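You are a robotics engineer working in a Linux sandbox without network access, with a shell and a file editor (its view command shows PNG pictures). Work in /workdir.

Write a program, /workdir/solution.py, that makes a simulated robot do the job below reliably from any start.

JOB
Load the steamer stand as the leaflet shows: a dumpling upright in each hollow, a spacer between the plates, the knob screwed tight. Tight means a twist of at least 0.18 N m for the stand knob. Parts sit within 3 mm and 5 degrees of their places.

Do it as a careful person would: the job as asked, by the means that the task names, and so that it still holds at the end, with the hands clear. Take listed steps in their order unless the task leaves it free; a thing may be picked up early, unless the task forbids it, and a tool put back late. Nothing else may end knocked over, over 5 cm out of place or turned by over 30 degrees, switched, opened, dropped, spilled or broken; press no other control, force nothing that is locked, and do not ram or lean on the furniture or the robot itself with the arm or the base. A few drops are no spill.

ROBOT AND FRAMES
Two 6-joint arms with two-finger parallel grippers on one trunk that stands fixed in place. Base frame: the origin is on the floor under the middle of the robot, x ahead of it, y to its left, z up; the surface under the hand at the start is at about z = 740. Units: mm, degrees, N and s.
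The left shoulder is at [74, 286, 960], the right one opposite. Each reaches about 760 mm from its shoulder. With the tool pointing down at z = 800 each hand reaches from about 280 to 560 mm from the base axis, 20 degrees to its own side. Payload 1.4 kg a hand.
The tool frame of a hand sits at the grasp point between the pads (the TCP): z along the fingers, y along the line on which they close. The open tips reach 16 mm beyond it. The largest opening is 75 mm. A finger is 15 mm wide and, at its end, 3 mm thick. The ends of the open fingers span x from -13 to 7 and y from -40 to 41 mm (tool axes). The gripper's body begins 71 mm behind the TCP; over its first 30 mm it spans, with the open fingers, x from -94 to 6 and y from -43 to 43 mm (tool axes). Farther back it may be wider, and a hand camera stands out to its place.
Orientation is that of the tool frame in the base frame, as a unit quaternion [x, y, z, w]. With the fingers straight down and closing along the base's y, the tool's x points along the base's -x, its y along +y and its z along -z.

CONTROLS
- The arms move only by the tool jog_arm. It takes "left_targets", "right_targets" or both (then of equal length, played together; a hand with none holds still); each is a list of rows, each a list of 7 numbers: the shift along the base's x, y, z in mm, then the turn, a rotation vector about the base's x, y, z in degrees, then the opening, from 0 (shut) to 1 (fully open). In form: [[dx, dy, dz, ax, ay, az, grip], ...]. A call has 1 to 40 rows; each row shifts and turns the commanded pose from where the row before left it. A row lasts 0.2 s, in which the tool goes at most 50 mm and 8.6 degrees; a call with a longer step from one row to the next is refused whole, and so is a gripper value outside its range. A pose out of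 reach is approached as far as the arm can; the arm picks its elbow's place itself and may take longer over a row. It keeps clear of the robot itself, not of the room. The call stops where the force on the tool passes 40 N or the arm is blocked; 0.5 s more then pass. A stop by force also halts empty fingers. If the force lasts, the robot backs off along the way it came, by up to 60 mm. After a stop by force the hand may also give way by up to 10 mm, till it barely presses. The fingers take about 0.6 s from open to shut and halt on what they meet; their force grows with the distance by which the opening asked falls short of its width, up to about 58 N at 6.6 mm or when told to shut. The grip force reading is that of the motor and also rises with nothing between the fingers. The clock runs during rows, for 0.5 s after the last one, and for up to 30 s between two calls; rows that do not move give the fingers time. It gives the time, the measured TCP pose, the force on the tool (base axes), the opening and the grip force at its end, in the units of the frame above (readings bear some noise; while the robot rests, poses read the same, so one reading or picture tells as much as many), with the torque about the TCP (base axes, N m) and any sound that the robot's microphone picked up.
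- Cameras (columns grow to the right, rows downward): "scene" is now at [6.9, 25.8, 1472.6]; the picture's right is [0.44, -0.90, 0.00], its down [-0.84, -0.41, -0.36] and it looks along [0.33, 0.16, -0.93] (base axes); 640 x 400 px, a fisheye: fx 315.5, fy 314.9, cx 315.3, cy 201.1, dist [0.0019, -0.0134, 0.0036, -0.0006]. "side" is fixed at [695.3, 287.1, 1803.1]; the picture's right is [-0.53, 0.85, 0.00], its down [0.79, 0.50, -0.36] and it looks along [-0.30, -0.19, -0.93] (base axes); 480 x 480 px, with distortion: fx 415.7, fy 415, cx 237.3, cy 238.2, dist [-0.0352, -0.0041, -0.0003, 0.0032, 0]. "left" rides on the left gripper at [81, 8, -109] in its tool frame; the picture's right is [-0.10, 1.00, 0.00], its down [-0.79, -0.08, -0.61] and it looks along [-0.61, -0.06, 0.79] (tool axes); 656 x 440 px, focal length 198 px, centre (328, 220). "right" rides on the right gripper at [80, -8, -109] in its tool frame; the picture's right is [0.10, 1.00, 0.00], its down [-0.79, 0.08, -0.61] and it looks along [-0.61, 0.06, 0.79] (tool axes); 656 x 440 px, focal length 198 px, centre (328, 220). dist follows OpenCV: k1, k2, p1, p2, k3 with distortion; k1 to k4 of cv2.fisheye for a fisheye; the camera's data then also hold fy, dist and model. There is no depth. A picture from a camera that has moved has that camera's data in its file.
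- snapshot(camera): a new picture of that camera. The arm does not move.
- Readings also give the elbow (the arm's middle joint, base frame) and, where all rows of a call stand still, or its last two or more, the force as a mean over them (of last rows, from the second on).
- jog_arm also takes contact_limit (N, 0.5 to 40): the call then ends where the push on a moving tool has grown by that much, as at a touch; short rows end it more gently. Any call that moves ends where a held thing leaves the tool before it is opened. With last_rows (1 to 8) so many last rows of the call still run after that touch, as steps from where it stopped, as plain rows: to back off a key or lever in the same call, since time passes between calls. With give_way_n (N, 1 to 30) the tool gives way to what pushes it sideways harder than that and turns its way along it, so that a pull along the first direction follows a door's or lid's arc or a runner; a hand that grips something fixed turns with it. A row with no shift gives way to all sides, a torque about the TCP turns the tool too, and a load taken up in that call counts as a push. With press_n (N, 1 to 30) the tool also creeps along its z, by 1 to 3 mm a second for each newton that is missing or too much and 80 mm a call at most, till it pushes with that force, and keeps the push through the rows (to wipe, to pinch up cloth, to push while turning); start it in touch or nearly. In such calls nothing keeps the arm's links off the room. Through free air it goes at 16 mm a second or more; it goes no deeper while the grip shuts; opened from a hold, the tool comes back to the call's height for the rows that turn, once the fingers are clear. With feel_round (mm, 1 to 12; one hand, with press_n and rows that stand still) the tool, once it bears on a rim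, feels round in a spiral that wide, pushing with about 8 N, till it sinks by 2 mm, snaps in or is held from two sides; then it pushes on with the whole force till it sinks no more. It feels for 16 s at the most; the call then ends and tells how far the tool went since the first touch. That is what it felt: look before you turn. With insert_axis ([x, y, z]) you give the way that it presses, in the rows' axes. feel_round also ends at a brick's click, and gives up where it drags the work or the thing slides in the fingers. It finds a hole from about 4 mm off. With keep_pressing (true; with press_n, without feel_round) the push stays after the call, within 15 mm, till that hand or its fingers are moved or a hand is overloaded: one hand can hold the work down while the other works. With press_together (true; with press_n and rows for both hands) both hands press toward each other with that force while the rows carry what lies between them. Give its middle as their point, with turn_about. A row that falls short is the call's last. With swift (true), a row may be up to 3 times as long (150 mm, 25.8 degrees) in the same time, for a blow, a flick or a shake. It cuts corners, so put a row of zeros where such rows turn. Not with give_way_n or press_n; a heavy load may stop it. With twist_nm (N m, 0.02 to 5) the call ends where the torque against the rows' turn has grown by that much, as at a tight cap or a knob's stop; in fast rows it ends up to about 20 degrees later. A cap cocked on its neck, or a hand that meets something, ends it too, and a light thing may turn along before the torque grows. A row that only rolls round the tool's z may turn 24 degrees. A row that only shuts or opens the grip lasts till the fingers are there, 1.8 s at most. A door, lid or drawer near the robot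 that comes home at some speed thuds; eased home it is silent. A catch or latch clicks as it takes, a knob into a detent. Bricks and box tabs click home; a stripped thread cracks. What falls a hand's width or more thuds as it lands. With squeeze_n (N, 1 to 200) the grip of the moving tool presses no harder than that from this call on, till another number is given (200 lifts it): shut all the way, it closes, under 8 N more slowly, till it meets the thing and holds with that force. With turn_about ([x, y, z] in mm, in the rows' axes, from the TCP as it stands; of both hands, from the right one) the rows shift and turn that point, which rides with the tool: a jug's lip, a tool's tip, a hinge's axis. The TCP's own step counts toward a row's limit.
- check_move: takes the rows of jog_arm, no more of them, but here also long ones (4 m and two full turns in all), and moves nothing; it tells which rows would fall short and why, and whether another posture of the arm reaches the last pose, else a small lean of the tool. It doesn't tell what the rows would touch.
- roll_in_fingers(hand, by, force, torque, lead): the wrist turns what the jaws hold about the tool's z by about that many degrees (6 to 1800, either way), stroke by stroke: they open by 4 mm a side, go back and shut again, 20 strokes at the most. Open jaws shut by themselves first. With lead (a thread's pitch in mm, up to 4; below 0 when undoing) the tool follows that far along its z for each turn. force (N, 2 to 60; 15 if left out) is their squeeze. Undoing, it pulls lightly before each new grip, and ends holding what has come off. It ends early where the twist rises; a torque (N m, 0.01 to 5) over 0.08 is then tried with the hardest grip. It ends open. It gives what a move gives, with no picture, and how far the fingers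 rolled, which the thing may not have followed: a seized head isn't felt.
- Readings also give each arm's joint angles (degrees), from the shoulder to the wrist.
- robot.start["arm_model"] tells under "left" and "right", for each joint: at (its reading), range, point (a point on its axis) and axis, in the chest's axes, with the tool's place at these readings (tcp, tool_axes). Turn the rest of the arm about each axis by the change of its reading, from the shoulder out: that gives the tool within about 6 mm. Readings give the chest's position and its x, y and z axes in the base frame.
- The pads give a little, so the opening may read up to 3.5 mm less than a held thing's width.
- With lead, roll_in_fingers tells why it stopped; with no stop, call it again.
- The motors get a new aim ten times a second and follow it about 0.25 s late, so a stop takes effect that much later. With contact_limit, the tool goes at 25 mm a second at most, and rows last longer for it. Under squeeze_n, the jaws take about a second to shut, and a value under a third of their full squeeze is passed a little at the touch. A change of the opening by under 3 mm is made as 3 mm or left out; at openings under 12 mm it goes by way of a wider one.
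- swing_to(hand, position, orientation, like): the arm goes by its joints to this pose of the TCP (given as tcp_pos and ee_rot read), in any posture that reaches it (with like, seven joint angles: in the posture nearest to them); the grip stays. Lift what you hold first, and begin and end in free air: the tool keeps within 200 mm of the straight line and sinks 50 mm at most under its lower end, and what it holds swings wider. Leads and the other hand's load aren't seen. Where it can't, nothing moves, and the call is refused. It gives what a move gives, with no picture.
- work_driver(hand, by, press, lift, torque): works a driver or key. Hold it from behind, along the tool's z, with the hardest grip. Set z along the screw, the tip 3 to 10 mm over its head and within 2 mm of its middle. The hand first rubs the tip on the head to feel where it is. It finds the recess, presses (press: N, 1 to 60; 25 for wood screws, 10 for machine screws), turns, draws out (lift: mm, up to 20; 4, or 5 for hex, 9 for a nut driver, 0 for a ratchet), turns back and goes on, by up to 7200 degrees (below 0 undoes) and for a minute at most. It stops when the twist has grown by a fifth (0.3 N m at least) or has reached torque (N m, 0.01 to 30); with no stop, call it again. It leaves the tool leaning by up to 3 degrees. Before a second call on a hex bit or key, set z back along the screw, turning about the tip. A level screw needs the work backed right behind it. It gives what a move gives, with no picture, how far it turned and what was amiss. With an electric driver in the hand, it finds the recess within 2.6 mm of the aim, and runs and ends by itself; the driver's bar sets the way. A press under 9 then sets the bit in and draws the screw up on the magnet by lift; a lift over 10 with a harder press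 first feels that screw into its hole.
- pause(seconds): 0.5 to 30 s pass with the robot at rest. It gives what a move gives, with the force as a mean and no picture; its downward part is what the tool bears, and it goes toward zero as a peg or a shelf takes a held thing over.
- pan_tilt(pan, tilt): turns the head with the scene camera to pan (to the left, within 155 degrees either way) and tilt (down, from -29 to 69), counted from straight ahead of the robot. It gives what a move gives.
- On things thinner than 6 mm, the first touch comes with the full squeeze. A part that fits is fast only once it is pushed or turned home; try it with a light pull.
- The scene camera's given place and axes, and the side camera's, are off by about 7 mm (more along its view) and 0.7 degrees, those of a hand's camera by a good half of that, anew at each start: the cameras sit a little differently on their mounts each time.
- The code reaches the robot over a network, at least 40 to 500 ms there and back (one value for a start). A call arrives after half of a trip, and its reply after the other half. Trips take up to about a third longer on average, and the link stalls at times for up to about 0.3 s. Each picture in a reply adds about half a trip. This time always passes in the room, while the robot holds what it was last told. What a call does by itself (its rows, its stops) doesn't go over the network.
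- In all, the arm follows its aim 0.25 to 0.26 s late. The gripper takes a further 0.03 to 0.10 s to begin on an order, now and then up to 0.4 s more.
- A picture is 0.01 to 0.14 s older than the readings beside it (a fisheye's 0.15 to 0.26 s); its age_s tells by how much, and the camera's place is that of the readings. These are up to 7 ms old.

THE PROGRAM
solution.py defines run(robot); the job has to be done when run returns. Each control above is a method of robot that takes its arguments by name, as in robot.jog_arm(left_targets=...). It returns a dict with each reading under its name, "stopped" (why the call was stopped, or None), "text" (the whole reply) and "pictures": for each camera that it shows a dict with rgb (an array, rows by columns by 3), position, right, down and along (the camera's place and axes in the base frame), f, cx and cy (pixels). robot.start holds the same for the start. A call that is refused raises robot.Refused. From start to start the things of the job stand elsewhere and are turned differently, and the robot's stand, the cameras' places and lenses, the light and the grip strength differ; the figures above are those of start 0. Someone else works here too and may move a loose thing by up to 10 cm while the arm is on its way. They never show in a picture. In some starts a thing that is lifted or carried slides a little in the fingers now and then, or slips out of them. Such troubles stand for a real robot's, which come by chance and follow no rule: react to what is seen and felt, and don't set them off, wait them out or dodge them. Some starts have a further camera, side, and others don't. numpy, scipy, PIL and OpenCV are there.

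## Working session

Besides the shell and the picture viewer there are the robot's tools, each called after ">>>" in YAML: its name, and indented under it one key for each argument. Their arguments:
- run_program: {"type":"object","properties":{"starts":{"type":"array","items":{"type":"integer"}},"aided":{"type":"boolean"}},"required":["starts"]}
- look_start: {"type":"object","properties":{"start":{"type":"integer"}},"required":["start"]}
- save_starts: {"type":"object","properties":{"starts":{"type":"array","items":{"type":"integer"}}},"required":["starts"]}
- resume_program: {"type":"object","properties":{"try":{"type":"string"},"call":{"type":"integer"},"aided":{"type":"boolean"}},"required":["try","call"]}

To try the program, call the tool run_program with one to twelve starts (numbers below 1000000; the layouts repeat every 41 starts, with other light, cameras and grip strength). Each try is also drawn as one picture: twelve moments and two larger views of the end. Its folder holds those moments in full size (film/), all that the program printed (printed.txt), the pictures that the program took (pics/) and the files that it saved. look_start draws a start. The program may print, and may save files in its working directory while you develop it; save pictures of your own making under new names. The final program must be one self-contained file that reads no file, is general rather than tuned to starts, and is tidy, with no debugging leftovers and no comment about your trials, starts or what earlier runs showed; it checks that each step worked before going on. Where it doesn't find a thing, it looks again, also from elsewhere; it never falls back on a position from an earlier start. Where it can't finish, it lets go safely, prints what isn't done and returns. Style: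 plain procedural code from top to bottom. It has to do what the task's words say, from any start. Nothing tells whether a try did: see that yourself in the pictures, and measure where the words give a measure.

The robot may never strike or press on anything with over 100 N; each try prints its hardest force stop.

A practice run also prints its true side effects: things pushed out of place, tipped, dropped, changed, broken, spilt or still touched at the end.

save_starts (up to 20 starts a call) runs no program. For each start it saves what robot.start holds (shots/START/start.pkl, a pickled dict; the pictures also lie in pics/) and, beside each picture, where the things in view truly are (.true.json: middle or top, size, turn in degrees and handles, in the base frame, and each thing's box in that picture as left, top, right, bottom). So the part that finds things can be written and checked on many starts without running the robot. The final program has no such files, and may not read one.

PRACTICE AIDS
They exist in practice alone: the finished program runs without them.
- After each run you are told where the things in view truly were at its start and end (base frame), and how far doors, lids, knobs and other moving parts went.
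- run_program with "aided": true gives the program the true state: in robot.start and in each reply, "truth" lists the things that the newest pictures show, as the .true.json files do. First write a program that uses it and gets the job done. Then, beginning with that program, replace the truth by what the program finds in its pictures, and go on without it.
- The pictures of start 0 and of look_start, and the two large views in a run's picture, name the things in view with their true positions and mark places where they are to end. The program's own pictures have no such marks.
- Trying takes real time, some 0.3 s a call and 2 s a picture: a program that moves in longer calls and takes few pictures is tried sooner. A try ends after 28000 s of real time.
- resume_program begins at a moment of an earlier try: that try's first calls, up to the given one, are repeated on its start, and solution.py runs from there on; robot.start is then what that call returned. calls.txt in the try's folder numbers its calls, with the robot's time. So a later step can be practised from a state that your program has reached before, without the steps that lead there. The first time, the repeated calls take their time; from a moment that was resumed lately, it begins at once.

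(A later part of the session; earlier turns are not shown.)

```bash
cd /workdir && cat src/p6_skills.py
```

```text
# ---------------------------------------------------------------- what is where

def in_tool(thing, tool):
    return new_thing(thing.kind, (thing.place - tool[0]) @ tool[1], tool[1].T @ thing.axes)


def in_room(load, tool):
    return new_thing(load.kind, tool[0] + tool[1] @ load.place, tool[1] @ load.axes)


def yaw_of(thing):
    return bearing(thing.axes[:, 0])


def stack(kind=None):
    """The parts that are in their places, from the bottom up."""
    return sorted((thing for thing in W.things if thing.done and kind in (None, thing.kind)), key=lambda thing: thing.place[2])


def loose(kind):
    return [thing for thing in obstacles() if thing.kind == kind and not thing.done]


def lies_on(plate, kind, place):
    return plate.kind == "plate" and kind in SMALL and length((plate.place - place)[:2]) < RADIUS["plate"]


def astray():
    """Loose parts that lie on a plate."""
    return [thing for thing in obstacles() if not thing.done and any(lies_on(other, thing.kind, thing.place) for other in obstacles())]


def fallen(thing):
    """Whether a loose part has to be stood up first; on a plate, it may lean more than can be seen."""
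    return lean_of(thing) > 20 or thing in astray()


def seat():
    """Where the next part comes to rest on the rod."""
    return W.stand.place + UP * sum(HEIGHT[thing.kind] for thing in stack() if thing.kind in ("stand", "plate", "spacer"))


def rod_top():
    return W.stand.place + HEIGHT["rod"] * UP


def hollows():
    return on_thing(stack("plate")[-1], HOLLOWS)


def empty_hollows():
    return [n for n, base in enumerate(hollows()) if all(length(thing.place - base) > 10 for thing in stack("dumpling"))]


def sits_right(dumpling, within=3.3):
    return lean_of(dumpling) < 20 and length(hollows() - dumpling.place).min() < within


def held_things(view):
    arm = W.arms.get(view.camera)
    return [in_room(arm.load, view.tool)] if arm and arm.load else []


def in_the_way(view, kind, place, but=None):
    """What may hide a part at a place or blur its outline; of a plate that it lies on, only the hub."""
    level = support_height(kind, place)
    others = [other for other in with_rod(obstacles(but)) if other.place[2] + HEIGHT[other.kind] > level]
    return [new_thing("spacer", other.place + 4 * UP) if lies_on(other, kind, place) else other for other in others] + held_things(view)


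def lose(thing):
    """Forget a part that is not where it was thought to be; it will be searched for."""
    W.things.remove(thing)
    W.lost_at = thing.place
    return thing


def spot(view, thing):
    """Refine where a loose thing is and which way up. Says whether the picture shows that."""
    others = in_the_way(view, thing.kind, waist_of(thing), thing)
    on_steel = thing.kind == "dumpling" and any(lies_on(other, thing.kind, thing.place) for other in obstacles())
    found, seen, fits = fit_outline(view, thing, SLIDING, others)
    good = seen > 0.3 and fits > 0.6 and not on_steel
    found, score = found if good else thing, 0
    if thing.kind == "plate" and good:
        found, score = fit_holes(view, found, SLIDING_AND_SPINNING, others)
        found, good = new_thing("plate", at_height(found.place, thing.place[2]), about(2, yaw_of(found))), score >= 8
    elif thing.kind == "dumpling" and thing.sure and lean_of(thing) > 20:
        found, score, _ = dumpling_from([sight_dumpling(view, waist_of(thing), 10)], waist_of(thing), thing.axes[:, 2])
        good = score > LIKELY - 0.07
    elif thing.kind == "dumpling":
        standing = found if lean_of(found) < 20 else resting("dumpling", waist_of(found))
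        pleated, score = fit_pleats(view, standing, square(6 if good else 9), others)
        found, good = (pleated, True) if score > PLEATED else (found, good and thing.sure and length(found.place - thing.place) < 5)
    elif thing.kind in FALLEN and not (good and thing.sure):
        found = identify(view, thing.kind, waist_of(found), others)
        good = found is not None
    note("spot", thing.kind, good, good and (found.place, found.place - thing.place, round(lean_of(found))), "%.2f %.2f %.2f" % (seen, fits, score), "doubt %.2f" % view.doubt, vs_truth(found or thing))
    if good:
        thing.place, thing.axes, thing.sure = found.place, found.axes, True
    return good


def study_dumpling(view, dumpling):
    """Find out from several sides how a dumpling lies. Says whether it is there."""
    waist, sightings, dumpling.sure = waist_of(resting("dumpling", waist_of(dumpling))) + 4 * UP, [], False
    for view in chain([view], islice(views_of(waist), 3)):
        if sightings and spot(view, dumpling):
            return True
        sightings.append(sight_dumpling(view, waist, 15))
        found, score, lead = dumpling_from(sightings, waist)
        note("study", found.place, "%d %d %.2f %.2f" % (lean_of(found), bearing(found.axes[:, 2]), score, lead), vs_truth(found))
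        if len(sightings) > 1 and (lead > 0.12 or score < LIKELY - 0.1):
            break
    if score > LIKELY:
        found = found if lean_of(found) > 35 else resting("dumpling", waist_of(found))
        dumpling.place, dumpling.axes, dumpling.sure = found.place, found.axes, True
    return dumpling.sure


def spot_or_lose(view, thing):
    """Spot a part, from other sides if something is there that this picture does not show well. Says whether it did."""
    if spot(view, thing):
        return True
    pixels = project(view, waist_of(thing) + square(4, 2)[None])
    if thing.kind in SMALL and sample((view.grades["table"] + view.grades["leaf"]).astype(np.float32), pixels, 0).mean() < 0.6:
        if study_dumpling(view, thing) if thing.kind == "dumpling" else any(spot(other, thing) for other in views_of(waist_of(thing))):
            return False
    W.mirages.append(lose(thing))
    raise Trouble(f"the {thing.kind} is not where it was")


def top_layer():
    """The top plate, or else the stand, and what it bears."""
    return [thing for thing in stack() if thing.place[2] >= (stack("plate") or [W.stand])[-1].place[2]]


def spin_about_rod(things, angle):
    spin, rod = about(2, angle), W.stand.place
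    for thing in things:
        thing.place, thing.axes = rod + spin @ (thing.place - rod), spin @ thing.axes


def spot_stand(view):
    """Refine where the stand is, by its top plate once it has one. Says whether that worked."""
    before, top = W.stand.place, (stack("plate") or [W.stand])[-1]
    if top is W.stand:
        found, seen, fits = fit_outline(view, top, SLIDING, obstacles(top) + held_things(view))
        good = seen > 0.45 and fits > 0.55
        found = found if length(found.place - before) > 2.5 else top
        note("stand", found.place - before, "%.2f %.2f" % (seen, fits), "doubt %.2f" % view.doubt, vs_truth(found))
    else:
        others = top_layer()[1:] + [new_thing("rod", before)] + held_things(view)
        found, holes = fit_holes(view, top, SLIDING_AND_SPINNING, others)
        good = holes >= 7
        if not good:
            found, holes = fit_holes(view, top, SLIDING_AND_SPINNING, others, 22)
            good = holes >= 10
        note("stack", found.place - top.place, "%.1f" % (yaw_of(found) - yaw_of(top)), holes, "doubt %.2f" % view.doubt, vs_truth(found))
    if good and (view.doubt < 1.2 or length(found.place - top.place) > 6):
        spin_about_rod(top_layer(), yaw_of(found) - yaw_of(top))
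        for thing in stack():
            thing.place = thing.place + (found.place - before) * [1, 1, 0]
    return good


def on_the_rod(view, kind, base):
    """The part, if the picture shows one of this kind on the rod with its base there; else None."""
    guess = new_thing(kind, base)
    if kind == "plate":
        found, holes = fit_holes(view, guess, SLIDING_AND_SPINNING, [new_thing("rod", W.stand.place)])
        guess.axes, guess.done = about(2, yaw_of(found)), holes >= 9
    else:
        core = base + 0.75 * CLOUDS[kind][::6] + HEIGHT[kind] / 8 * UP
        cover = sample(np.float32(view.grades[kind] * in_sight(view, [])), project(view, core + square(3, 1.5)[:, None]), 0).mean(1).max()
        guess.done = cover > {"spacer": 0.33, "knob": 0.92}[kind]
        note("cover %.2f" % cover)
    note("on the rod?", kind, guess.done, vs_truth(guess))
    guess.sure = True
    return guess if guess.done else None


def still_holds(arm):
    if arm.load.kind == "dumpling":
        return 22 < arm.width < 38 and arm.pinch > 0.7
    return -4.5 < arm.width - HOLDS[arm.load.kind].width < 3


def fit_held_plate(view, plate):
    """Fit the holes of a plate that may have slid, tipped or turned in the fingers."""
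    changes = [np.r_[-down * UP, tip * view.tool[1][:, 1]] for down in (0, 4, 8) for tip in (0, 4, -4)]
    guesses = [moved(plate, change, view.tool[0]) for change in changes]
    return max((fit_holes(view, guess, 5 * np.eye(6), yaws=np.arange(-18, 19.0)) for guess in guesses), key=lambda fit: fit[1])


def check_load(arm, view, standing=False):
    """Measure how the part sits in the fingers: where it stands as they shut, or later how far it has slid down."""
    load, held = arm.load, in_room(arm.load, view.tool)
    if not still_holds(arm):
        raise Trouble(f"the {load.kind} has left the fingers")
    across = view.tool[1][:, 1]
    along = np.cross(across, UP) if standing else UP
    if load.kind == "plate":
        found, holes = fit_held_plate(view, held)
        good = holes >= 8
        note("holes", holes)
    elif load.kind == "dumpling":
        reach = np.arange(-5, 5.1, 0.5) if standing else np.arange(-15, 5, 0.5)
        shifts = np.array([far * along + aside * across for far in reach for aside in np.arange(-1.5, 2, 0.5)])
        found, score = fit_pleats(view, held, shifts, squash=np.eye(3) - (1 - arm.width / 36.4) * np.outer(across, across))
        good = score > PLEATED
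        note("pleats %.2f" % score)
    else:
        found, seen, fits = fit_outline(view, held, np.c_[[30 * along, 5 * across], np.zeros((2, 3))])
        good = seen > 0.15 and fits > 0.5
        note("outline %.2f %.2f" % (seen, fits))
    note("in hand", load.kind, good, (found.place - held.place) @ np.array([along, across]).T, turn_of(found.axes @ held.axes.T), arm.width, arm.pinch, vs_truth(held))
    if load.kind == "plate" and not good:
        raise Trouble("the plate has shifted in the fingers")
    shown = unit(held.place - view.place)[2] < -0.35 if standing else abs(found.place - held.place)[2] > 2
    if good and (shown or load.kind == "plate"):
        found = in_tool(found, view.tool)
        load.place, load.axes = found.place, found.axes


# ---------------------------------------------------------------- taking and putting

def hover_over(arm, thing, load, heading):
    """Go over a part and look at it. Says whether it stands as the plan took it to."""
    make_room_for(arm)
    jaws(arm, HOLDS[thing.kind].width + HOLDS[thing.kind].slack)
    place, axes = pose_for(load, thing.place, heading)
    travel(arm, place + HOVER * UP, axes)
    before = new_thing(thing.kind, thing.place, thing.axes)
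    if not spot_or_lose(look(arm), thing):
        return False
    spin = wrap(yaw_of(thing) - yaw_of(before), 90) if thing.kind == "plate" else 0
    return length(thing.place - before.place) < 10 and thing.axes[:, 2] @ before.axes[:, 2] > 0.95 and abs(spin) < 4


def grip(arm, thing, load):
    """Shut the jaws on a part, which they centre between them."""
    jaws(arm, 0, HOLDS[thing.kind].squeeze)
    view = look(arm)
    arm.load = in_tool(thing, view.tool)
    note("grip", arm.load.place - load.place, arm.width, arm.pinch)
    arm.load.place[1], arm.load.tilt, arm.load.thing = load.place[1], load.tilt, thing
    check_load(arm, view, standing=True)


def take(arm, thing, load, heading):
    place, axes = off_the_deck(*pose_for(load, thing.place, heading))
    come_down(arm, place, axes, (2.5, 2.2), load.place)
    grip(arm, thing, load)
    arm.bears = WEIGHT[thing.kind]
    glide(arm, place + HOVER * UP, axes, 0.3)
    check_load(arm, look(arm))


def let_go(arm, base):
    thing, hold, held = arm.load.thing, HOLDS[arm.load.kind], in_room(arm.load, tool_pose(arm))
    thing.place, thing.axes = base, about(2, yaw_of(held))
    if arm.load.tilt is not None:
        lean = FALLEN.get(thing.kind, [lean_of(held)])[0]
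        lying = 55 < lean_of(held) < (125 if thing.kind == "spacer" else 181)
        axes = about(2, bearing(held.axes[:, 2])) @ about(1, lean) if lying else np.eye(3)
        thing.place, thing.axes, thing.sure = resting(thing.kind, waist_of(held), axes).place, axes, False
    arm.load, arm.bears = None, 0.0
    jaws(arm, hold.width + hold.slack / 2)
    return thing


def lift_clear(arm, least=HOVER):
    """Lift the hand by the least height and on till it and its load are clear; straight up, if the arm reaches."""
    place, axes = tool_pose(arm)
    inward = -toward(bearing(place - arm.foot))
    places = np.array([place + up * UP + back * inward for back in (0, 25) for up in np.arange(least, 200, 10)])
    spare, gaps = clearance(arm, places, np.tile(axes, (len(places), 1, 1)), max(arm.opening, arm.width), obstacles(), arm.load)
    merits = np.where(spare > 0.5, np.minimum(gaps, 14) - length((places - place)[:, :2]), -99)
    glide(arm, places[np.argmax(merits.round(3))], axes, 0.3)


def put_down(arm, base, heading):
    """Put the part on the table or the leaf."""
    place, axes = pose_for(arm.load, base, heading)
    travel(arm, place + HOVER * UP, axes)
    check_load(arm, look(arm))
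    if arm.load.kind == "dumpling":
        come_down(arm, *pose_for(arm.load, base + 2 * UP, heading), (4, 1.8), arm.load.place)
    else:
        glide(arm, *pose_for(arm.load, base + 8 * UP, heading))
        touch_down(arm, *pose_for(arm.load, base, heading))
    thing = let_go(arm, base)
    lift_clear(arm)
    spot_or_lose(look(arm), thing)


def look_at_stand(arm, place, axes):
    """Find the stand from beside a pose over it, where the load does not hide it."""
    target = on_thing(stack("plate")[-1], STEAM_HOLES) if stack("plate") else on_thing(W.stand, CLOUDS["stand"][:72:3])
    offsets = [[way, out, 0, 0, tilt] for way in range(-32, 33, 8) for out in (0, -70, 50) for tilt in (0, 15)]
    places, attitudes = node_poses(arm, as_node(arm, place, axes) + offsets)
    spare, gaps = clearance(arm, places, attitudes, arm.width, obstacles(), arm.load)
    options = []
    for n in np.flatnonzero((spare > 3) & (gaps > 12)):
        view = Record(**{**vars(arm.view), "tool": (places[n], attitudes[n]), "width": arm.width})
        view.place, view.axes = lens_pose(arm, arm.errors, *view.tool)
        share = sample(in_sight(view, held_things(view)), project(view, target)[None], 0).mean()
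        detour = length(places[n] - place) + length(places[n] - tool_pose(arm)[0])
        options.append((0.5 * detour + 3 * offsets[n][4] - 700 * min(share, 0.85), n))
    for _, n in sorted(options)[:10:3]:
        with suppress(NoWay):
            travel(arm, places[n], attitudes[n])
            view = look(arm)
            if arm.load:
                check_load(arm, view)
            if spot_stand(view):
                return
    W.stand_lost, W.lost_at = True, W.stand.place
    raise Trouble("the stand is not where it was")


def onto_rod(arm, heading):
    """Lower the held part over the rod's end; where it lands on that instead, try a little to each side."""
    def pose(up, aside=0):
        return pose_for(arm.load, rod_top() + aside + up * UP, heading)

    look_at_stand(arm, *pose(22))
    travel(arm, *pose(22))
    check_load(arm, look(arm))
    for aside in np.vstack([np.zeros(3), 2.2 * toward(heading + np.array([0, 180, 90, 270]))]):
        come_down(arm, *pose(4, aside), (1.1, 3), arm.load.place)
        glide(arm, *pose(-11, aside), 0.1, False)
        view = look(arm)
        check_load(arm, view)
        depth = rod_top()[2] - in_room(arm.load, view.tool).place[2]
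        note("entered %.1f" % depth, aside, miss_of(arm, *pose(-11, aside)), arm.force)
        if depth > 3.5:
            arm.load.place = arm.load.place - aside @ view.tool[1]
            return
    raise Trouble(f"the {arm.load.kind} keeps missing the rod")


def thread_on(arm, heading, yaw=None):
    """Lower a spacer, or a plate with its hollows turned to yaw, down the rod."""
    onto_rod(arm, heading)
    base = seat()
    if yaw is not None:
        heading += wrap(yaw - yaw_of(in_room(arm.load, pose_for(arm.load, base, heading))), 90)
    glide(arm, *pose_for(arm.load, base + 6 * UP, heading), 0.25, False)
    touch_down(arm, *pose_for(arm.load, base, heading))
    thing = let_go(arm, base)
    thing.done = True
    leave_rod(arm)
    if thing.kind == "spacer" and not on_the_rod(arm.view, "spacer", base):
        lose(thing)
        raise Trouble("the spacer is not to be seen on the rod")


def leave_rod(arm):
    lift_clear(arm, max(HOVER, rod_top()[2] + 20 - tool_pose(arm)[0][2]))
    if not spot_stand(look(arm)):
        look_at_stand(arm, *tool_pose(arm))


def nest(arm, number, heading):
    """Set a dumpling into a hollow of the top plate."""
    def pose(up):
        return off_the_deck(*pose_for(arm.load, hollows()[number] + up * UP, heading))

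    travel(arm, *pose(HOVER))
    view = look(arm)
    check_load(arm, view)
    if not spot_stand(view):
        look_at_stand(arm, *pose(HOVER + 40))
        travel(arm, *pose(HOVER))
    come_down(arm, *pose(2.0), (1.4, 1.8), arm.load.place)
    dumpling = let_go(arm, hollows()[number])
    lift_clear(arm)
    view = look(arm)
    spot_stand(view)
    dumpling.place, dumpling.sure = hollows()[number], False
    spot_or_lose(view, dumpling)
    note("NESTED", dumpling.place - hollows()[number], vs_truth(dumpling))
    dumpling.done = sits_right(dumpling)
    if not dumpling.done:
        raise Trouble("the dumpling does not sit right in its hollow")


# ---------------------------------------------------------------- screwing

PITCH, THREAD_LENGTH, TIGHT = 1.25, 7.0, 0.38  # the twist read for tight leaves room for the joints' friction


def stroke_range(arm, load):
    """The first and last heading of the longest clockwise stroke that the arm can give the knob."""
    headings = bearing(W.stand.place - arm.foot) + np.arange(120, -121, -5.0)
    solids = [thing for thing in obstacles() if thing.kind != "knob"]
    spare = spare_angle(arm, motor_angles(arm, *pose_for(load, seat(), headings)))
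    good = (spare > 5) & np.isfinite(heading_costs(arm, load, seat(), 30, HOLDS["knob"].slack, solids, headings))
    runs = [run[good[run]] for run in np.split(np.arange(len(good)), np.flatnonzero(np.diff(good)) + 1)]
    run = max(runs, key=len)
    return (headings[run[0]], headings[run[-1]]) if len(run) else (0.0, 0.0)


def stroke(arm, first, last):
    """Turn the gripped knob, in ever smaller steps as it nears its seat. Says whether it is tight.

    The hand presses down meanwhile: only its friction on the table keeps the stand from turning along.
    """
    heading, twist = first, 0.0
    base = in_room(arm.load, tool_pose(arm)).place
    while heading > last and twist < TIGHT:
        arm.bears = -2.4 if twist > 0.13 or W.turned > 1500 else -0.8
        step = min(12 if twist > 0.13 else 28 if W.turned > 1500 else 80, heading - last)
        heading, W.turned = heading - step, W.turned + step
        glide(arm, *pose_for(arm.load, at_height(W.stand.place, base[2]), heading), 1.2 if step > 30 else 0.7, False)
        twist = arm.torque[2]
        note("turn %d" % W.turned, in_room(arm.load, tool_pose(arm)).place - seat(), arm.force, arm.torque)
    arm.bears = 0.0
    glide(arm, *pose_for(arm.load, at_height(W.stand.place, base[2]), heading + 10 * twist), 0.7, False)
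    return twist >= TIGHT


def screw_tight(arm, load):
    """Screw the knob down, stroke by stroke."""
    knob, (first, last) = stack("knob")[0], stroke_range(arm, load)

    def base():
        return seat() + max(THREAD_LENGTH - PITCH * W.turned / 360, 0) * UP

    while W.turned < 3600:
        if not arm.load:
            if not spot_stand(look(arm)):
                leave_rod(arm)
                travel(arm, *pose_for(load, base() + 30 * UP, first))
            glide(arm, *pose_for(load, base() + 2 * UP, first))
            knob.place = base()
            grip(arm, knob, load)
        tight = stroke(arm, first + wrap(bearing(tool_pose(arm)[1][:, 1]) - 90 - first), last)
        let_go(arm, base())
        jaws(arm, HOLDS["knob"].width + HOLDS["knob"].slack)
        if tight:
            break
        headings = np.linspace(last, first - 8, 60)
        follow(arm, through(arm, *pose_for(load, base() + 2 * UP, headings)), 1.4)
    lift_clear(arm, 20)
    view = look(arm)
    spot_stand(view)
    found, seen, fits = fit_outline(view, new_thing("knob", seat()), SINKING)
    note("KNOB", found.place - seat(), "%.2f %.2f" % (seen, fits), W.turned, vs_truth(found))
    if not tight:
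        raise Trouble("the knob turns without getting tight")
    if fits > 0.5 and found.place[2] > seat()[2] + 3.5:
        raise Trouble("the knob jams above the top plate")
    W.tight = True
```

```bash
cd /workdir && head -c 29000 src/p7_job.py
```

```text
# ---------------------------------------------------------------- planning a transfer

def ways_to_put(kind, base, rise):
    """Every arm and hold that can lower such a part onto base, with the cost of each heading."""
    ways, solids = [], [thing for thing in obstacles() if thing not in astray()]
    for arm in W.arms.values():
        for rank, tilt in enumerate(tilt for tilt in HOLDS[kind].tilts if tilt <= 45):
            load = ideal_load(kind, tilt)
            costs = heading_costs(arm, load, base, rise, HOLDS[kind].slack / 2, solids) + HOLDS[kind].reluctance * rank
            if np.isfinite(costs.min()):
                ways.append(Record(arm=arm, load=load, costs=costs))
    return ways


def ways_to_screw():
    """Every arm and hold that gives the knob long strokes; it is put on where a stroke begins."""
    ways = []
    for arm in W.arms.values():
        for rank, tilt in enumerate(HOLDS["knob"].tilts[:3]):
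            load = ideal_load("knob", tilt)
            first, last = stroke_range(arm, load)
            if first - last > 80:
                costs = np.where(abs(wrap(HEADINGS - first + 10)) <= 5, 1200 / (first - last) + 0.2 * rank, np.inf)
                ways.append(Record(arm=arm, load=load, costs=costs))
    return ways


def best_transfer(thing, ways, yaw=None):
    """The cheapest way that can also pick the thing up, with the heading for that; or None."""
    best = None
    for way in sorted(ways, key=lambda way: way.costs.min()):
        if best and way.costs.min() + 3.8 > best.cost:
            break
        spin = 0 if yaw is None else wrap(yaw - yaw_of(thing), 90)
        picks = heading_costs(way.arm, way.load, thing.place, HOVER, HOLDS[thing.kind].slack, obstacles(thing), HEADINGS - spin)
        total = picks[:, None] + way.costs + abs(wrap(HEADINGS[:, None] - HEADINGS)) / 400
        if yaw is not None:
            total[(HEADINGS[:, None] - HEADINGS) % 90 != 0] = np.inf
        if np.isfinite(total.min()) and (best is None or total.min() < best.cost):
            best = Record(**vars(way), cost=total.min(), thing=thing, pick=HEADINGS[np.argmin(total.min(1))] - spin)
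    return best


def best_heading(arm, base, rise, yaw=None):
    """The handiest heading for lowering the part that is held onto base."""
    headings = HEADINGS
    if yaw is not None:
        headings = yaw - yaw_of(in_room(arm.load, pose_for(arm.load, base, 0.0))) + np.arange(0, 360, 90)
    now = bearing(tool_pose(arm)[1][:, 1]) - 90
    costs = heading_costs(arm, arm.load, base, rise, HOLDS[arm.load.kind].slack / 2, obstacles(), headings)
    if not np.isfinite(costs.min()):
        raise Trouble(f"the {arm.load.kind} cannot be put in its place as it is held")
    return headings[np.argmin(costs + abs(wrap(headings - now)) / 400)]


def reach_costs(arm, load, bases):
    """How awkward it is for the joints alone to take a part from each of these places."""
    headings = bearing(bases - arm.foot)[:, None] + np.arange(-90, 91, 30)
    places, axes = pose_for(load, bases[:, None], headings)
    spare = np.minimum(*(spare_angle(arm, motor_angles(arm, places + up * UP, axes)) for up in (0, HOVER))).max(1)
    return np.where(spare > 3, 60 / np.clip(spare, 3, 25), np.inf)


def free_places(thing):
    """Where a part could be put, and what speaks against each place; dumplings belong on the leaf."""
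    step = 2 if thing.kind == "stand" else 4
    places = PLAN[::step, ::step].reshape(-1, 3)
    on_leaf = plan_value(W.room_on_leaf, places) * (thing.kind == "dumpling")
    room = np.maximum(plan_value(W.room_on_table, places), on_leaf) - RADIUS[thing.kind]
    for other in obstacles(thing):
        radii = sum(RADIUS["plate" if kind == "stand" else kind] for kind in (thing.kind, other.kind))
        room = np.minimum(room, length((places - other.place)[:, :2]) - radii)
    costs = 2.5 * ramp(room, 40, 12) + 12 * (on_leaf <= 0) * (thing.kind == "dumpling")
    return (places + 4 * UP * (on_leaf > 0)[:, None])[room > 10], costs[room > 10]


def bases_at(places, load):
    """Where a load's base is as it touches down at these places."""
    return places if load.tilt is None else places - UP * (CLOUDS[load.kind] @ (attitude(0, load.tilt) @ load.axes)[2]).min()


def best_put(arm, load, thing, places, costs, then=None):
    """The cheapest of the most promising places, as cost, base and heading. A hold that has to work there next is given as load and turn."""
    best, bases, costs = (np.inf, None, None), bases_at(places, load), costs.copy()
    for _ in range(24):
        n = np.argmin(costs)
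        if not costs[n] + 3.8 < best[0]:
            break
        puts = sum(heading_costs(arm, hold, bases[n], HOVER, HOLDS[thing.kind].slack, obstacles(thing), HEADINGS + turned)
                   for hold, turned in [(load, 0)] + ([then] if then else []))
        best = min(best, (costs[n] + puts.min(), bases[n], HEADINGS[np.argmin(puts)]), key=lambda option: option[0])
        costs[length(places - places[n]) < (20 if np.isfinite(puts.min()) else 35)] = np.inf
    return best


def ways_to_pick(thing):
    """Every arm and hold that can take an upright part, with the best heading and its cost."""
    ways = []
    for arm, (rank, tilt) in product(W.arms.values(), enumerate(HOLDS[thing.kind].tilts)):
        load, headings = ideal_load(thing.kind, tilt), bearing(thing.place - arm.foot) + HEADINGS / (4 if tilt > 50 else 1)
        costs = heading_costs(arm, load, thing.place, HOVER, HOLDS[thing.kind].slack, obstacles(thing), headings)
        if np.isfinite(costs.min()):
            ways.append((arm, load, headings[np.argmin(costs)], costs.min() + 0.3 * HOLDS[thing.kind].reluctance * rank))
    return ways


def shift_thing(thing, places, wishes):
    """Move a loose part to one of these places; wishes gives the cost of each. Says whether there was a way."""
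    options = [(wishes + reach_costs(arm, load, places) + cost, arm, load, pick) for arm, load, pick, cost in ways_to_pick(thing)]
    best = None
    for costs, arm, load, pick in sorted(options, key=lambda option: option[0].min()):
        if best is None or costs.min() + 3.8 < best[0]:
            cost, place, put = best_put(arm, load, thing, places, costs)
            if np.isfinite(cost) and (best is None or cost < best[0]):
                best = cost, arm, load, pick, place, put
    if best is None:
        return False
    _, arm, load, pick, place, put = best
    note("SHIFT", thing.kind, thing.place, "->", place, arm.name, "tilt %.0f" % tilt_of(load), pick, put, "cost %.1f" % best[0])
    if hover_over(arm, thing, load, pick):
        take(arm, thing, load, pick)
        put_down(arm, place, put)
    return True


def set_aside(arm):
    """Put what the hand holds down on a free place nearby."""
    places, cramped = free_places(arm.load.thing)
    costs = cramped + reach_costs(arm, arm.load, bases_at(places, arm.load)) + length(places - tool_pose(arm)[0]) / 150
    cost, base, heading = best_put(arm, arm.load, arm.load.thing, places, costs)
    if not np.isfinite(cost):
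        raise Trouble(f"there is no place to put the {arm.load.kind} down")
    arm.load.thing.sure = False
    put_down(arm, base, heading)


def ways_to_pitch(thing):
    """For each arm and each tilt that it may end with, the best hold on a fallen part; the cheapest first.

    Jaws that come askew turn a hard part till it lies square between them; a spacer also end to end.
    """
    askew = wrap(HEADINGS, 90 if thing.kind == "spacer" else 180) * (20 < lean_of(thing) < 160)
    picks, ways = bearing(thing.axes[:, 2]) + HEADINGS, {}
    tilts = PITCHES + {"dumpling": (), "spacer": (54, 57), "knob": (55, 59)}[thing.kind]
    for arm, first, depth in product(W.arms.values(), tilts, (7, 3.5)):
        centred = fallen_load(thing, 0, first, depth)
        centred.place = waist_of(centred)
        costs = heading_costs(arm, centred, waist_of(thing), HOVER, HOLDS[thing.kind].slack, obstacles(thing), picks)
        for n in np.flatnonzero(np.isfinite(costs) & (abs(askew) <= 30)):
            spin = askew[n] * (thing.kind != "dumpling")
            load = fallen_load(thing, picks[n] - spin, first, depth)
            for last in PITCHES if first in PITCHES else (50,):
                left = lean_of(in_room(load, (0, attitude(0, last))))
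                left = min(left, 180 - left) if thing.kind == "spacer" else left
                cost = costs[n] + abs(askew[n]) / 15 + 7 / depth + max(left, 10) / 6 + 8 * (left > SMALL[thing.kind]) + abs(last - first) / 60
                if (arm.name, last) not in ways or cost < ways[arm.name, last].cost:
                    ways[arm.name, last] = Record(arm=arm, load=load, pick=picks[n], spin=spin, last=last, left=left, cost=cost)
    return sorted(ways.values(), key=lambda way: way.cost)


def set_upright(thing):
    """Pitch a fallen part up till it can right itself, or lay it down so that the hand can do that next. Says whether there was a way."""
    places, cramped = free_places(thing)
    for way in ways_to_pitch(thing):
        pitched = Record(**{**vars(way.load), "tilt": way.last})
        laid = in_room(pitched, (0, attitude(0, way.last)))
        further = bearing(laid.axes[:, 2]) + 180
        then = (fallen_load(laid, further, max(PITCHES)), further) if way.left > SMALL[thing.kind] else None
        costs = cramped / 2 + reach_costs(way.arm, pitched, bases_at(places, pitched)) + length(places - thing.place) / 150
        cost, base, heading = best_put(way.arm, pitched, thing, places, costs, then)
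        if np.isfinite(cost):
            note("UPRIGHT", thing.kind, thing.place, "%d %d" % (lean_of(thing), bearing(thing.axes[:, 2])), "->", base, way.arm.name, "pick %d" % way.pick, way.spin, way.load.tilt, way.last, "left %d" % way.left, heading, "cost %.1f %.1f" % (way.cost, cost))
            if hover_over(way.arm, thing, way.load, way.pick):
                squared = moved(thing, np.r_[np.zeros(5), way.spin], waist_of(thing))
                thing.place, thing.axes = squared.place, squared.axes
                take(way.arm, thing, way.load, way.pick)
                way.arm.load.tilt = way.last
                put_down(way.arm, bases_at(at_height(base, support_height(thing.kind, base)), way.arm.load), heading)
            return True
    return False


def bring_nearer(thing, ways):
    """Stand a part where one of these ways can pick it up. Says whether there was a way."""
    places, cramped = free_places(thing)
    wishes = np.min([np.minimum(reach_costs(way.arm, way.load, places), length(places - way.arm.foot) / 10) + way.costs.min() for way in ways], 0)
    away = length(places - thing.place)
    return shift_thing(thing, places, wishes + cramped + away / 300 + 99 * (away < 30))


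def clear_round(thing):
    """Move a loose neighbour away that keeps the hands from a part. Says whether there is one that can be moved."""
    def graspable_without(others):
        things, W.things = W.things, [each for each in W.things if each not in others]
        found = ways_to_pitch(thing) if fallen(thing) else ways_to_pick(thing)
        W.things = things
        return bool(found)

    near = [other for other in obstacles(thing) if not other.done and length(other.place - thing.place) < 160 + RADIUS[other.kind]]
    if near and graspable_without(near):
        for other in sorted(near, key=lambda other: (not graspable_without([other]), length(other.place - thing.place))):
            places, cramped = free_places(other)
            wishes = cramped + 20 * ramp(length(places - thing.place) - RADIUS[other.kind], 200, 80) + length(places - other.place) / 150
            if set_upright(other) if fallen(other) else shift_thing(other, places, wishes):
                return True
    return False


def fetch(kind, ways, yaw=None):
    """Pick up the handiest part of a kind, after bringing one within reach if need be. Returns the arm."""
    for arm in W.arms.values():
        if arm.load and arm.load.kind == kind and arm.load.tilt is None:
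            if any(way.arm is arm and abs(tilt_of(way.load) - tilt_of(arm.load)) < 8 for way in ways):
                return arm
        if arm.load:
            set_aside(arm)
    if not ways:
        raise Trouble(f"neither arm can put the {kind} in its place")
    for _ in range(10):
        if any(set_upright(thing) for thing in loose(kind) if fallen(thing)):
            continue
        things = sorted((thing for thing in loose(kind) if not fallen(thing)), key=lambda thing: length(thing.place - W.stand.place))
        plans = [plan for plan in (best_transfer(thing, ways, yaw) for thing in things[:4]) if plan]
        plan = min(plans, key=lambda plan: plan.cost + things.index(plan.thing) / 2, default=None)
        awkward = plan is None or plan.cost > min(way.costs.min() for way in ways) + 16
        if awkward and any(bring_nearer(thing, ways) for thing in things):
            continue
        if plan is None and any(clear_round(thing) for thing in loose(kind)):
            continue
        if plan is None:
            raise Trouble(f"neither arm can take the {kind}" if loose(kind) else f"no {kind} has been found")
        note("FETCH", kind, plan.thing.place, plan.arm.name, "tilt %.0f" % tilt_of(plan.load), "pick %.0f" % plan.pick, "cost %.1f" % plan.cost)
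        if hover_over(plan.arm, plan.thing, plan.load, plan.pick):
            take(plan.arm, plan.thing, plan.load, plan.pick)
            return plan.arm
    raise Trouble(f"no {kind} could be brought within reach")


# ---------------------------------------------------------------- the steps of the job

def stand_cost(places):
    near, far = np.sort([length((places - arm.foot)[..., :2]) for arm in W.arms.values()], 0)
    return np.maximum(near - 365, 0) / 5 + np.maximum(310 - near, 0) / 5 + np.maximum(far - 400, 0) / 40


def place_stand():
    """Move the stand to where the arms can work from above its rod."""
    if "stand" in missing():
        raise Trouble("the stand has not been found")
    empty_hands()
    places, cramped = free_places(W.stand)
    wishes = stand_cost(places) + cramped + length(places - W.stand.place) / 100
    W.stand_moves += 1
    if stand_cost(W.stand.place) < wishes.min() + 1 + W.stand_moves:
        W.stand.done = True
    elif not (shift_thing(W.stand, places, wishes) or clear_round(W.stand)):
        raise Trouble("neither arm can move the stand")


def nearest_arm(place):
    return min(W.arms.values(), key=lambda arm: length((place - arm.foot)[:2]))


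def gather():
    """Bring a part nearer that takes a stretched arm, while the stack is not yet in that arm's way."""
    def reach(thing):
        return length((thing.place - nearest_arm(thing.place).foot)[:2])

    empty_hands()
    for thing in sorted(obstacles(), key=reach):
        way = Record(arm=nearest_arm(W.stand.place), load=ideal_load(thing.kind, 0), costs=np.zeros(1))
        if reach(thing) > 640 and not fallen(thing) and (bring_nearer(thing, [way]) or clear_round(thing)):
            return
    W.gathered = True


def add_plate():
    yaw = yaw_of(stack("plate")[0]) if stack("plate") else bearing(W.stand.place - nearest_arm(W.stand.place).foot)
    rise = (rod_top() - seat())[2] + 22
    arm = fetch("plate", ways_to_put("plate", seat(), rise), yaw)
    thread_on(arm, best_heading(arm, seat(), rise, yaw), yaw)


def twist_of_top_plate():
    return wrap(yaw_of(stack("plate")[0]) - yaw_of(stack("plate")[-1]), 90)


def turn_plate():
    """Turn the top plate on the rod till its hollows lie over those of the first."""
    plate, options = stack("plate")[-1], []
    rise, slack = rod_top()[2] - plate.place[2] + 22, HOLDS["plate"].slack
    solids = [thing for thing in obstacles(plate) if thing.kind != "spacer" or not thing.done]
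    for arm, tilt in product(W.arms.values(), HOLDS["plate"].tilts):
        load = ideal_load("plate", tilt)
        costs = heading_costs(arm, load, plate.place, rise, slack, solids) + reach_costs(arm, load, plate.place[None])
        options.append((costs.min() + abs(tilt) / 20, arm, load, HEADINGS[np.argmin(costs)]))
    cost, arm, load, heading = min(options, key=lambda option: option[0])
    if not np.isfinite(cost):
        raise Trouble("neither arm can turn the top plate")
    note("TURN", twist_of_top_plate(), arm.name, tilt_of(load), heading, cost)
    make_room_for(arm)
    jaws(arm, HOLDS["plate"].width + slack)
    travel(arm, *pose_for(load, plate.place + rise * UP, heading))
    spot_stand(look(arm))
    twist = twist_of_top_plate()
    glide(arm, *pose_for(load, plate.place + 14 * UP, heading))
    come_down(arm, *pose_for(load, plate.place, heading), (2.5, 2.2), load.place)
    jaws(arm, 0, HOLDS["plate"].squeeze)
    glide(arm, *pose_for(load, plate.place + UP, heading + twist), 0.2, False)
    spin_about_rod(top_layer(), twist)
    jaws(arm, HOLDS["plate"].width + slack / 2)
    leave_rod(arm)


def add_spacer():
    rise = (rod_top() - seat())[2] + 22
    arm = fetch("spacer", ways_to_put("spacer", seat(), rise))
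    thread_on(arm, best_heading(arm, seat(), rise))


def add_dumpling():
    number = empty_hollows()[0]
    arm = fetch("dumpling", ways_to_put("dumpling", hollows()[number], HOVER))
    nest(arm, number, best_heading(arm, hollows()[number], HOVER))


def add_knob():
    arm = fetch("knob", ways_to_screw())
    onto_rod(arm, stroke_range(arm, arm.load)[0])
    knob = arm.load.thing
    knob.place, knob.done, W.turned = seat() + THREAD_LENGTH * UP, True, 0.0
    screw_tight(arm, ideal_load("knob", tilt_of(arm.load)))


def tighten_knob():
    """Take up the screwing again with the knob already on the rod."""
    way = min(ways_to_screw(), key=lambda way: way.costs.min(), default=None)
    if way is None:
        raise Trouble("neither arm can turn the knob")
    make_room_for(way.arm)
    jaws(way.arm, HOLDS["knob"].width + HOLDS["knob"].slack)
    place, axes = pose_for(way.load, stack("knob")[0].place, stroke_range(way.arm, way.load)[0])
    travel(way.arm, place + 30 * UP, axes)
    screw_tight(way.arm, way.load)


def next_kind():
    """The kind of part that the leaflet asks for next; None once all are on."""
    plates, spacers = len(stack("plate")), len(stack("spacer"))
    if not stack("stand"):
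        return "stand"
    if plates and empty_hollows():
        return "dumpling"
    if plates < COUNT["plate"]:
        return "plate" if plates == spacers else "spacer"
    return None if stack("knob") else "knob"


def next_step():
    """What is to be done next; None when all is done."""
    if stack("plate") and not stack("knob") and abs(twist_of_top_plate()) > 3.5:
        return turn_plate
    if stack("stand") and not W.gathered:
        return gather
    steps = {"stand": place_stand, "plate": add_plate, "dumpling": add_dumpling, "spacer": add_spacer, "knob": add_knob}
    return steps[next_kind()] if next_kind() else None if W.tight else tighten_knob


# ---------------------------------------------------------------- searching and recovering

def missing():
    return [kind for kind in COUNT if sum(thing.kind == kind for thing in W.things) < COUNT[kind]]


def review(thing):
    """Look closely at a small part that has been dropped, moved or perhaps hit."""
    view = next(views_of(waist_of(thing)), None)
    if view is None:
        W.mirages.append(lose(thing))
        raise Trouble(f"neither hand gets near the {thing.kind}")
    if thing.done:
        spot_stand(view)
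    spot_or_lose(view, thing)
    thing.done = thing.done and sits_right(thing, 4.5)


def welcome(found):
    """Take in a part that a search has turned up, unless it cannot be there or a closer look shows that it is not."""
    level = support_height(found.kind, found.place)
    others = [other for other in obstacles() if other.place[2] + HEIGHT[other.kind] > level and not lies_on(other, found.kind, found.place)]
    apart = all(length((waist_of(found) - waist_of(other))[:2]) > 0.8 * (RADIUS[found.kind] + RADIUS[other.kind]) for other in others)
    mirages = sum(other.kind == found.kind and length(other.place - found.place) < 12 for other in W.mirages)
    leaflet = found.kind == "dumpling" and plan_value(W.to_leaflet, found.place) < 3
    if found.kind in missing() and apart and mirages < 3 and not leaflet and plan_value(W.on_table, found.place):
        found.sure = not W.surveyed
        W.things.append(found)
        W.stand = found if found.kind == "stand" else W.stand
        note("found", found.kind, found.place, lean_of(found), vs_truth(found))
        if found.kind in SMALL and not found.sure:
            lost_at = W.lost_at
            with suppress(Trouble):
                review(found)
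            W.lost_at = lost_at


def search_plate(view, plate):
    """Take in the small parts that lie on a plate."""
    for kind in set(missing()) & set(SMALL):
        if plate.done:
            spot_stand(view)
        else:
            spot(view, plate)
        others = in_the_way(view, kind, plate.place)
        if kind == "dumpling":
            candidates = [scan_for_dumpling(view, plate, [other for other in others if other.kind == kind])]
        else:
            candidates = [identify(view, kind, found.place, others) for found in find_shapes(view, kind, plate.place, 70, others, plate.place[2] + 7)[:2]]
        for found in candidates:
            if found and lies_on(plate, kind, found.place):
                welcome(found)


def search_view(view):
    """Take in the missing parts that a picture shows."""
    def close_to(place):
        offset = place - view.place
        return view.camera in HANDS and length(offset) < 330 and unit(offset) @ view.axes[:, 2] > 0.65

    if next_kind() in {"plate", "spacer", "knob"} & set(missing()) and not W.stand_lost and close_to(seat()):
        if length((W.lost_at - seat())[:2]) < 30:  # it may have slipped from the fingers and down the rod
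            found = on_the_rod(view, next_kind(), seat() + THREAD_LENGTH * UP * (next_kind() == "knob"))
            W.things += [found] if found else []
    for plate in stack("plate")[-1:] * (not W.stand_lost) + loose("plate"):
        if close_to(plate.place):
            search_plate(view, plate)
    for kind in missing():
        for found in find_shapes(view, kind, (450, 100), 600, obstacles() + held_things(view) if W.surveyed else ()):
            welcome(found)
    if W.stand_lost:
        top = (stack("plate") or [W.stand])[-1]
        others = [thing for thing in obstacles() if not thing.done] + held_things(view)
        for found in find_shapes(view, top.kind, top.place, 130, others, top.place[2])[:1]:
            shift = found.place - top.place
            for thing in stack():
                thing.place = thing.place + shift
            W.stand_lost, W.stand.done = False, top is not W.stand
            note("found the stand", shift, view.camera)


def search_views():
    """Pictures for a search: with the hands as they are, with the head, of each plate, then from all round."""
    for arm in W.arms.values():
        if not parked(arm):
            yield look(arm)
    plates = sorted(stack("plate")[-1:] + loose("plate"), key=lambda plate: length((plate.place - W.lost_at)[:2]))
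    if stack("stand") and not W.stand_lost and length((W.lost_at - seat())[:2]) < 110:
        yield from islice(views_of(seat()), 2)
    make_room_for(None)
    yield head_view(10, 55)
    for plate in plates if set(missing()) & set(SMALL) else ():
        yield from islice(views_of(plate.place + DECK * UP), 3)
    for pan in (-15, 35):
        make_room_for(None)
        yield head_view(pan, 62)
    stations = [(arm, *survey_pose(arm, *station)) for arm in W.arms.values() for station in SURVEY]
    for arm, place, axes in sorted(stations, key=lambda station: (length(station[0].foot - W.lost_at), length(station[1] - W.lost_at))):
        make_room_for(arm)
        with suppress(NoWay):
            travel(arm, place + 25 * UP, axes)
            yield look(arm)


def search():
    views = search_views()
    while (missing() or W.stand_lost) and (view := next(views, None)):
        search_view(view)
    if W.stand_lost:
        raise Trouble("the search has not found the stand")
    for thing in obstacles():
        if thing.kind in SMALL and not thing.sure:
            review(thing)


def clear_hands():
    """After a step has failed: let go of what is in its place or has left the fingers, and lift the hands clear."""
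    for arm in W.arms.values():
        if arm.load and arm.load.thing.done:
            let_go(arm, arm.load.thing.place)
        elif arm.load and not still_holds(arm):
            arm.load.thing.place = in_room(arm.load, tool_pose(arm)).place
            lose(arm.load.thing)
            arm.load, arm.bears = None, 0.0
            for thing in obstacles():
                exposed = not thing.done or (thing.kind == "dumpling" and thing.place[2] > stack("plate")[-1].place[2])
                thing.sure = thing.sure and not (exposed and length((thing.place - W.lost_at)[:2]) < 50)
        elif arm.load and arm.slips > 1:
            jaws(arm, 0, HOLDS[arm.load.kind].squeeze)
        if arm.shut and not arm.load:
            jaws(arm, min(max(arm.width + 14, 36), JAW_SPAN))
        if not parked(arm):
            lift_clear(arm, 0)


def empty_hands():
    for arm in W.arms.values():
        if arm.load:
            set_aside(arm)


def work():
    """Take the steps in their order; after one that fails, find out how things lie and go on from there."""
    failures = in_a_row = 0
    while in_a_row or next_step():
        checkpoint()
        try:
            if in_a_row:
                clear_hands()
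                search()
                if in_a_row % 2 == 0:
                    empty_hands()
            if next_step():
                next_step()()
            in_a_row = 0
        except Trouble as trouble:
            failures, in_a_row = failures + 1, in_a_row + 1
            if in_a_row > 8 or failures > 50:
                raise
            print(f"Trying again: {trouble}.")


def wake(robot):
    vars(W).clear()
    vars(W).update(robot=robot, random=np.random.default_rng(0), arms={name: new_arm(name, robot.start) for name in HANDS},
                   lean=np.zeros(3), fit=np.zeros(79), sightings={name: [] for name in HANDS},
                   map_places=np.zeros((0, 2)), map_looks=np.zeros((0, 128), np.float32), things=[], mirages=[], surveyed=False,
                   stand=None, stand_moves=0, stand_lost=False, lost_at=np.array([450, 100, TABLE]), gathered=False, turned=0.0, tight=False)


def survey():
    """Map the table and find the parts."""
    view = head_view()
    map_fixtures(view)
    search_view(view)
    W.surveyed = True
    search()


def run(robot):
    wake(robot)
    try:
        calibrate()
        survey()
        work()
        print("The steamer stand is loaded and its knob is tight.")
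    except Trouble as trouble:
        left = [f"{COUNT[kind] - len(stack(kind))} x {kind}" for kind in list(COUNT)[1:] if len(stack(kind)) < COUNT[kind]]
        print(f"Giving up: {trouble}. Not done: {', '.join(left + ['tightening the knob'])}.")
    if W.surveyed:
        for wind_down in (clear_hands, empty_hands, lambda: make_room_for(None)):
            with suppress(Trouble):
                wind_down()
```

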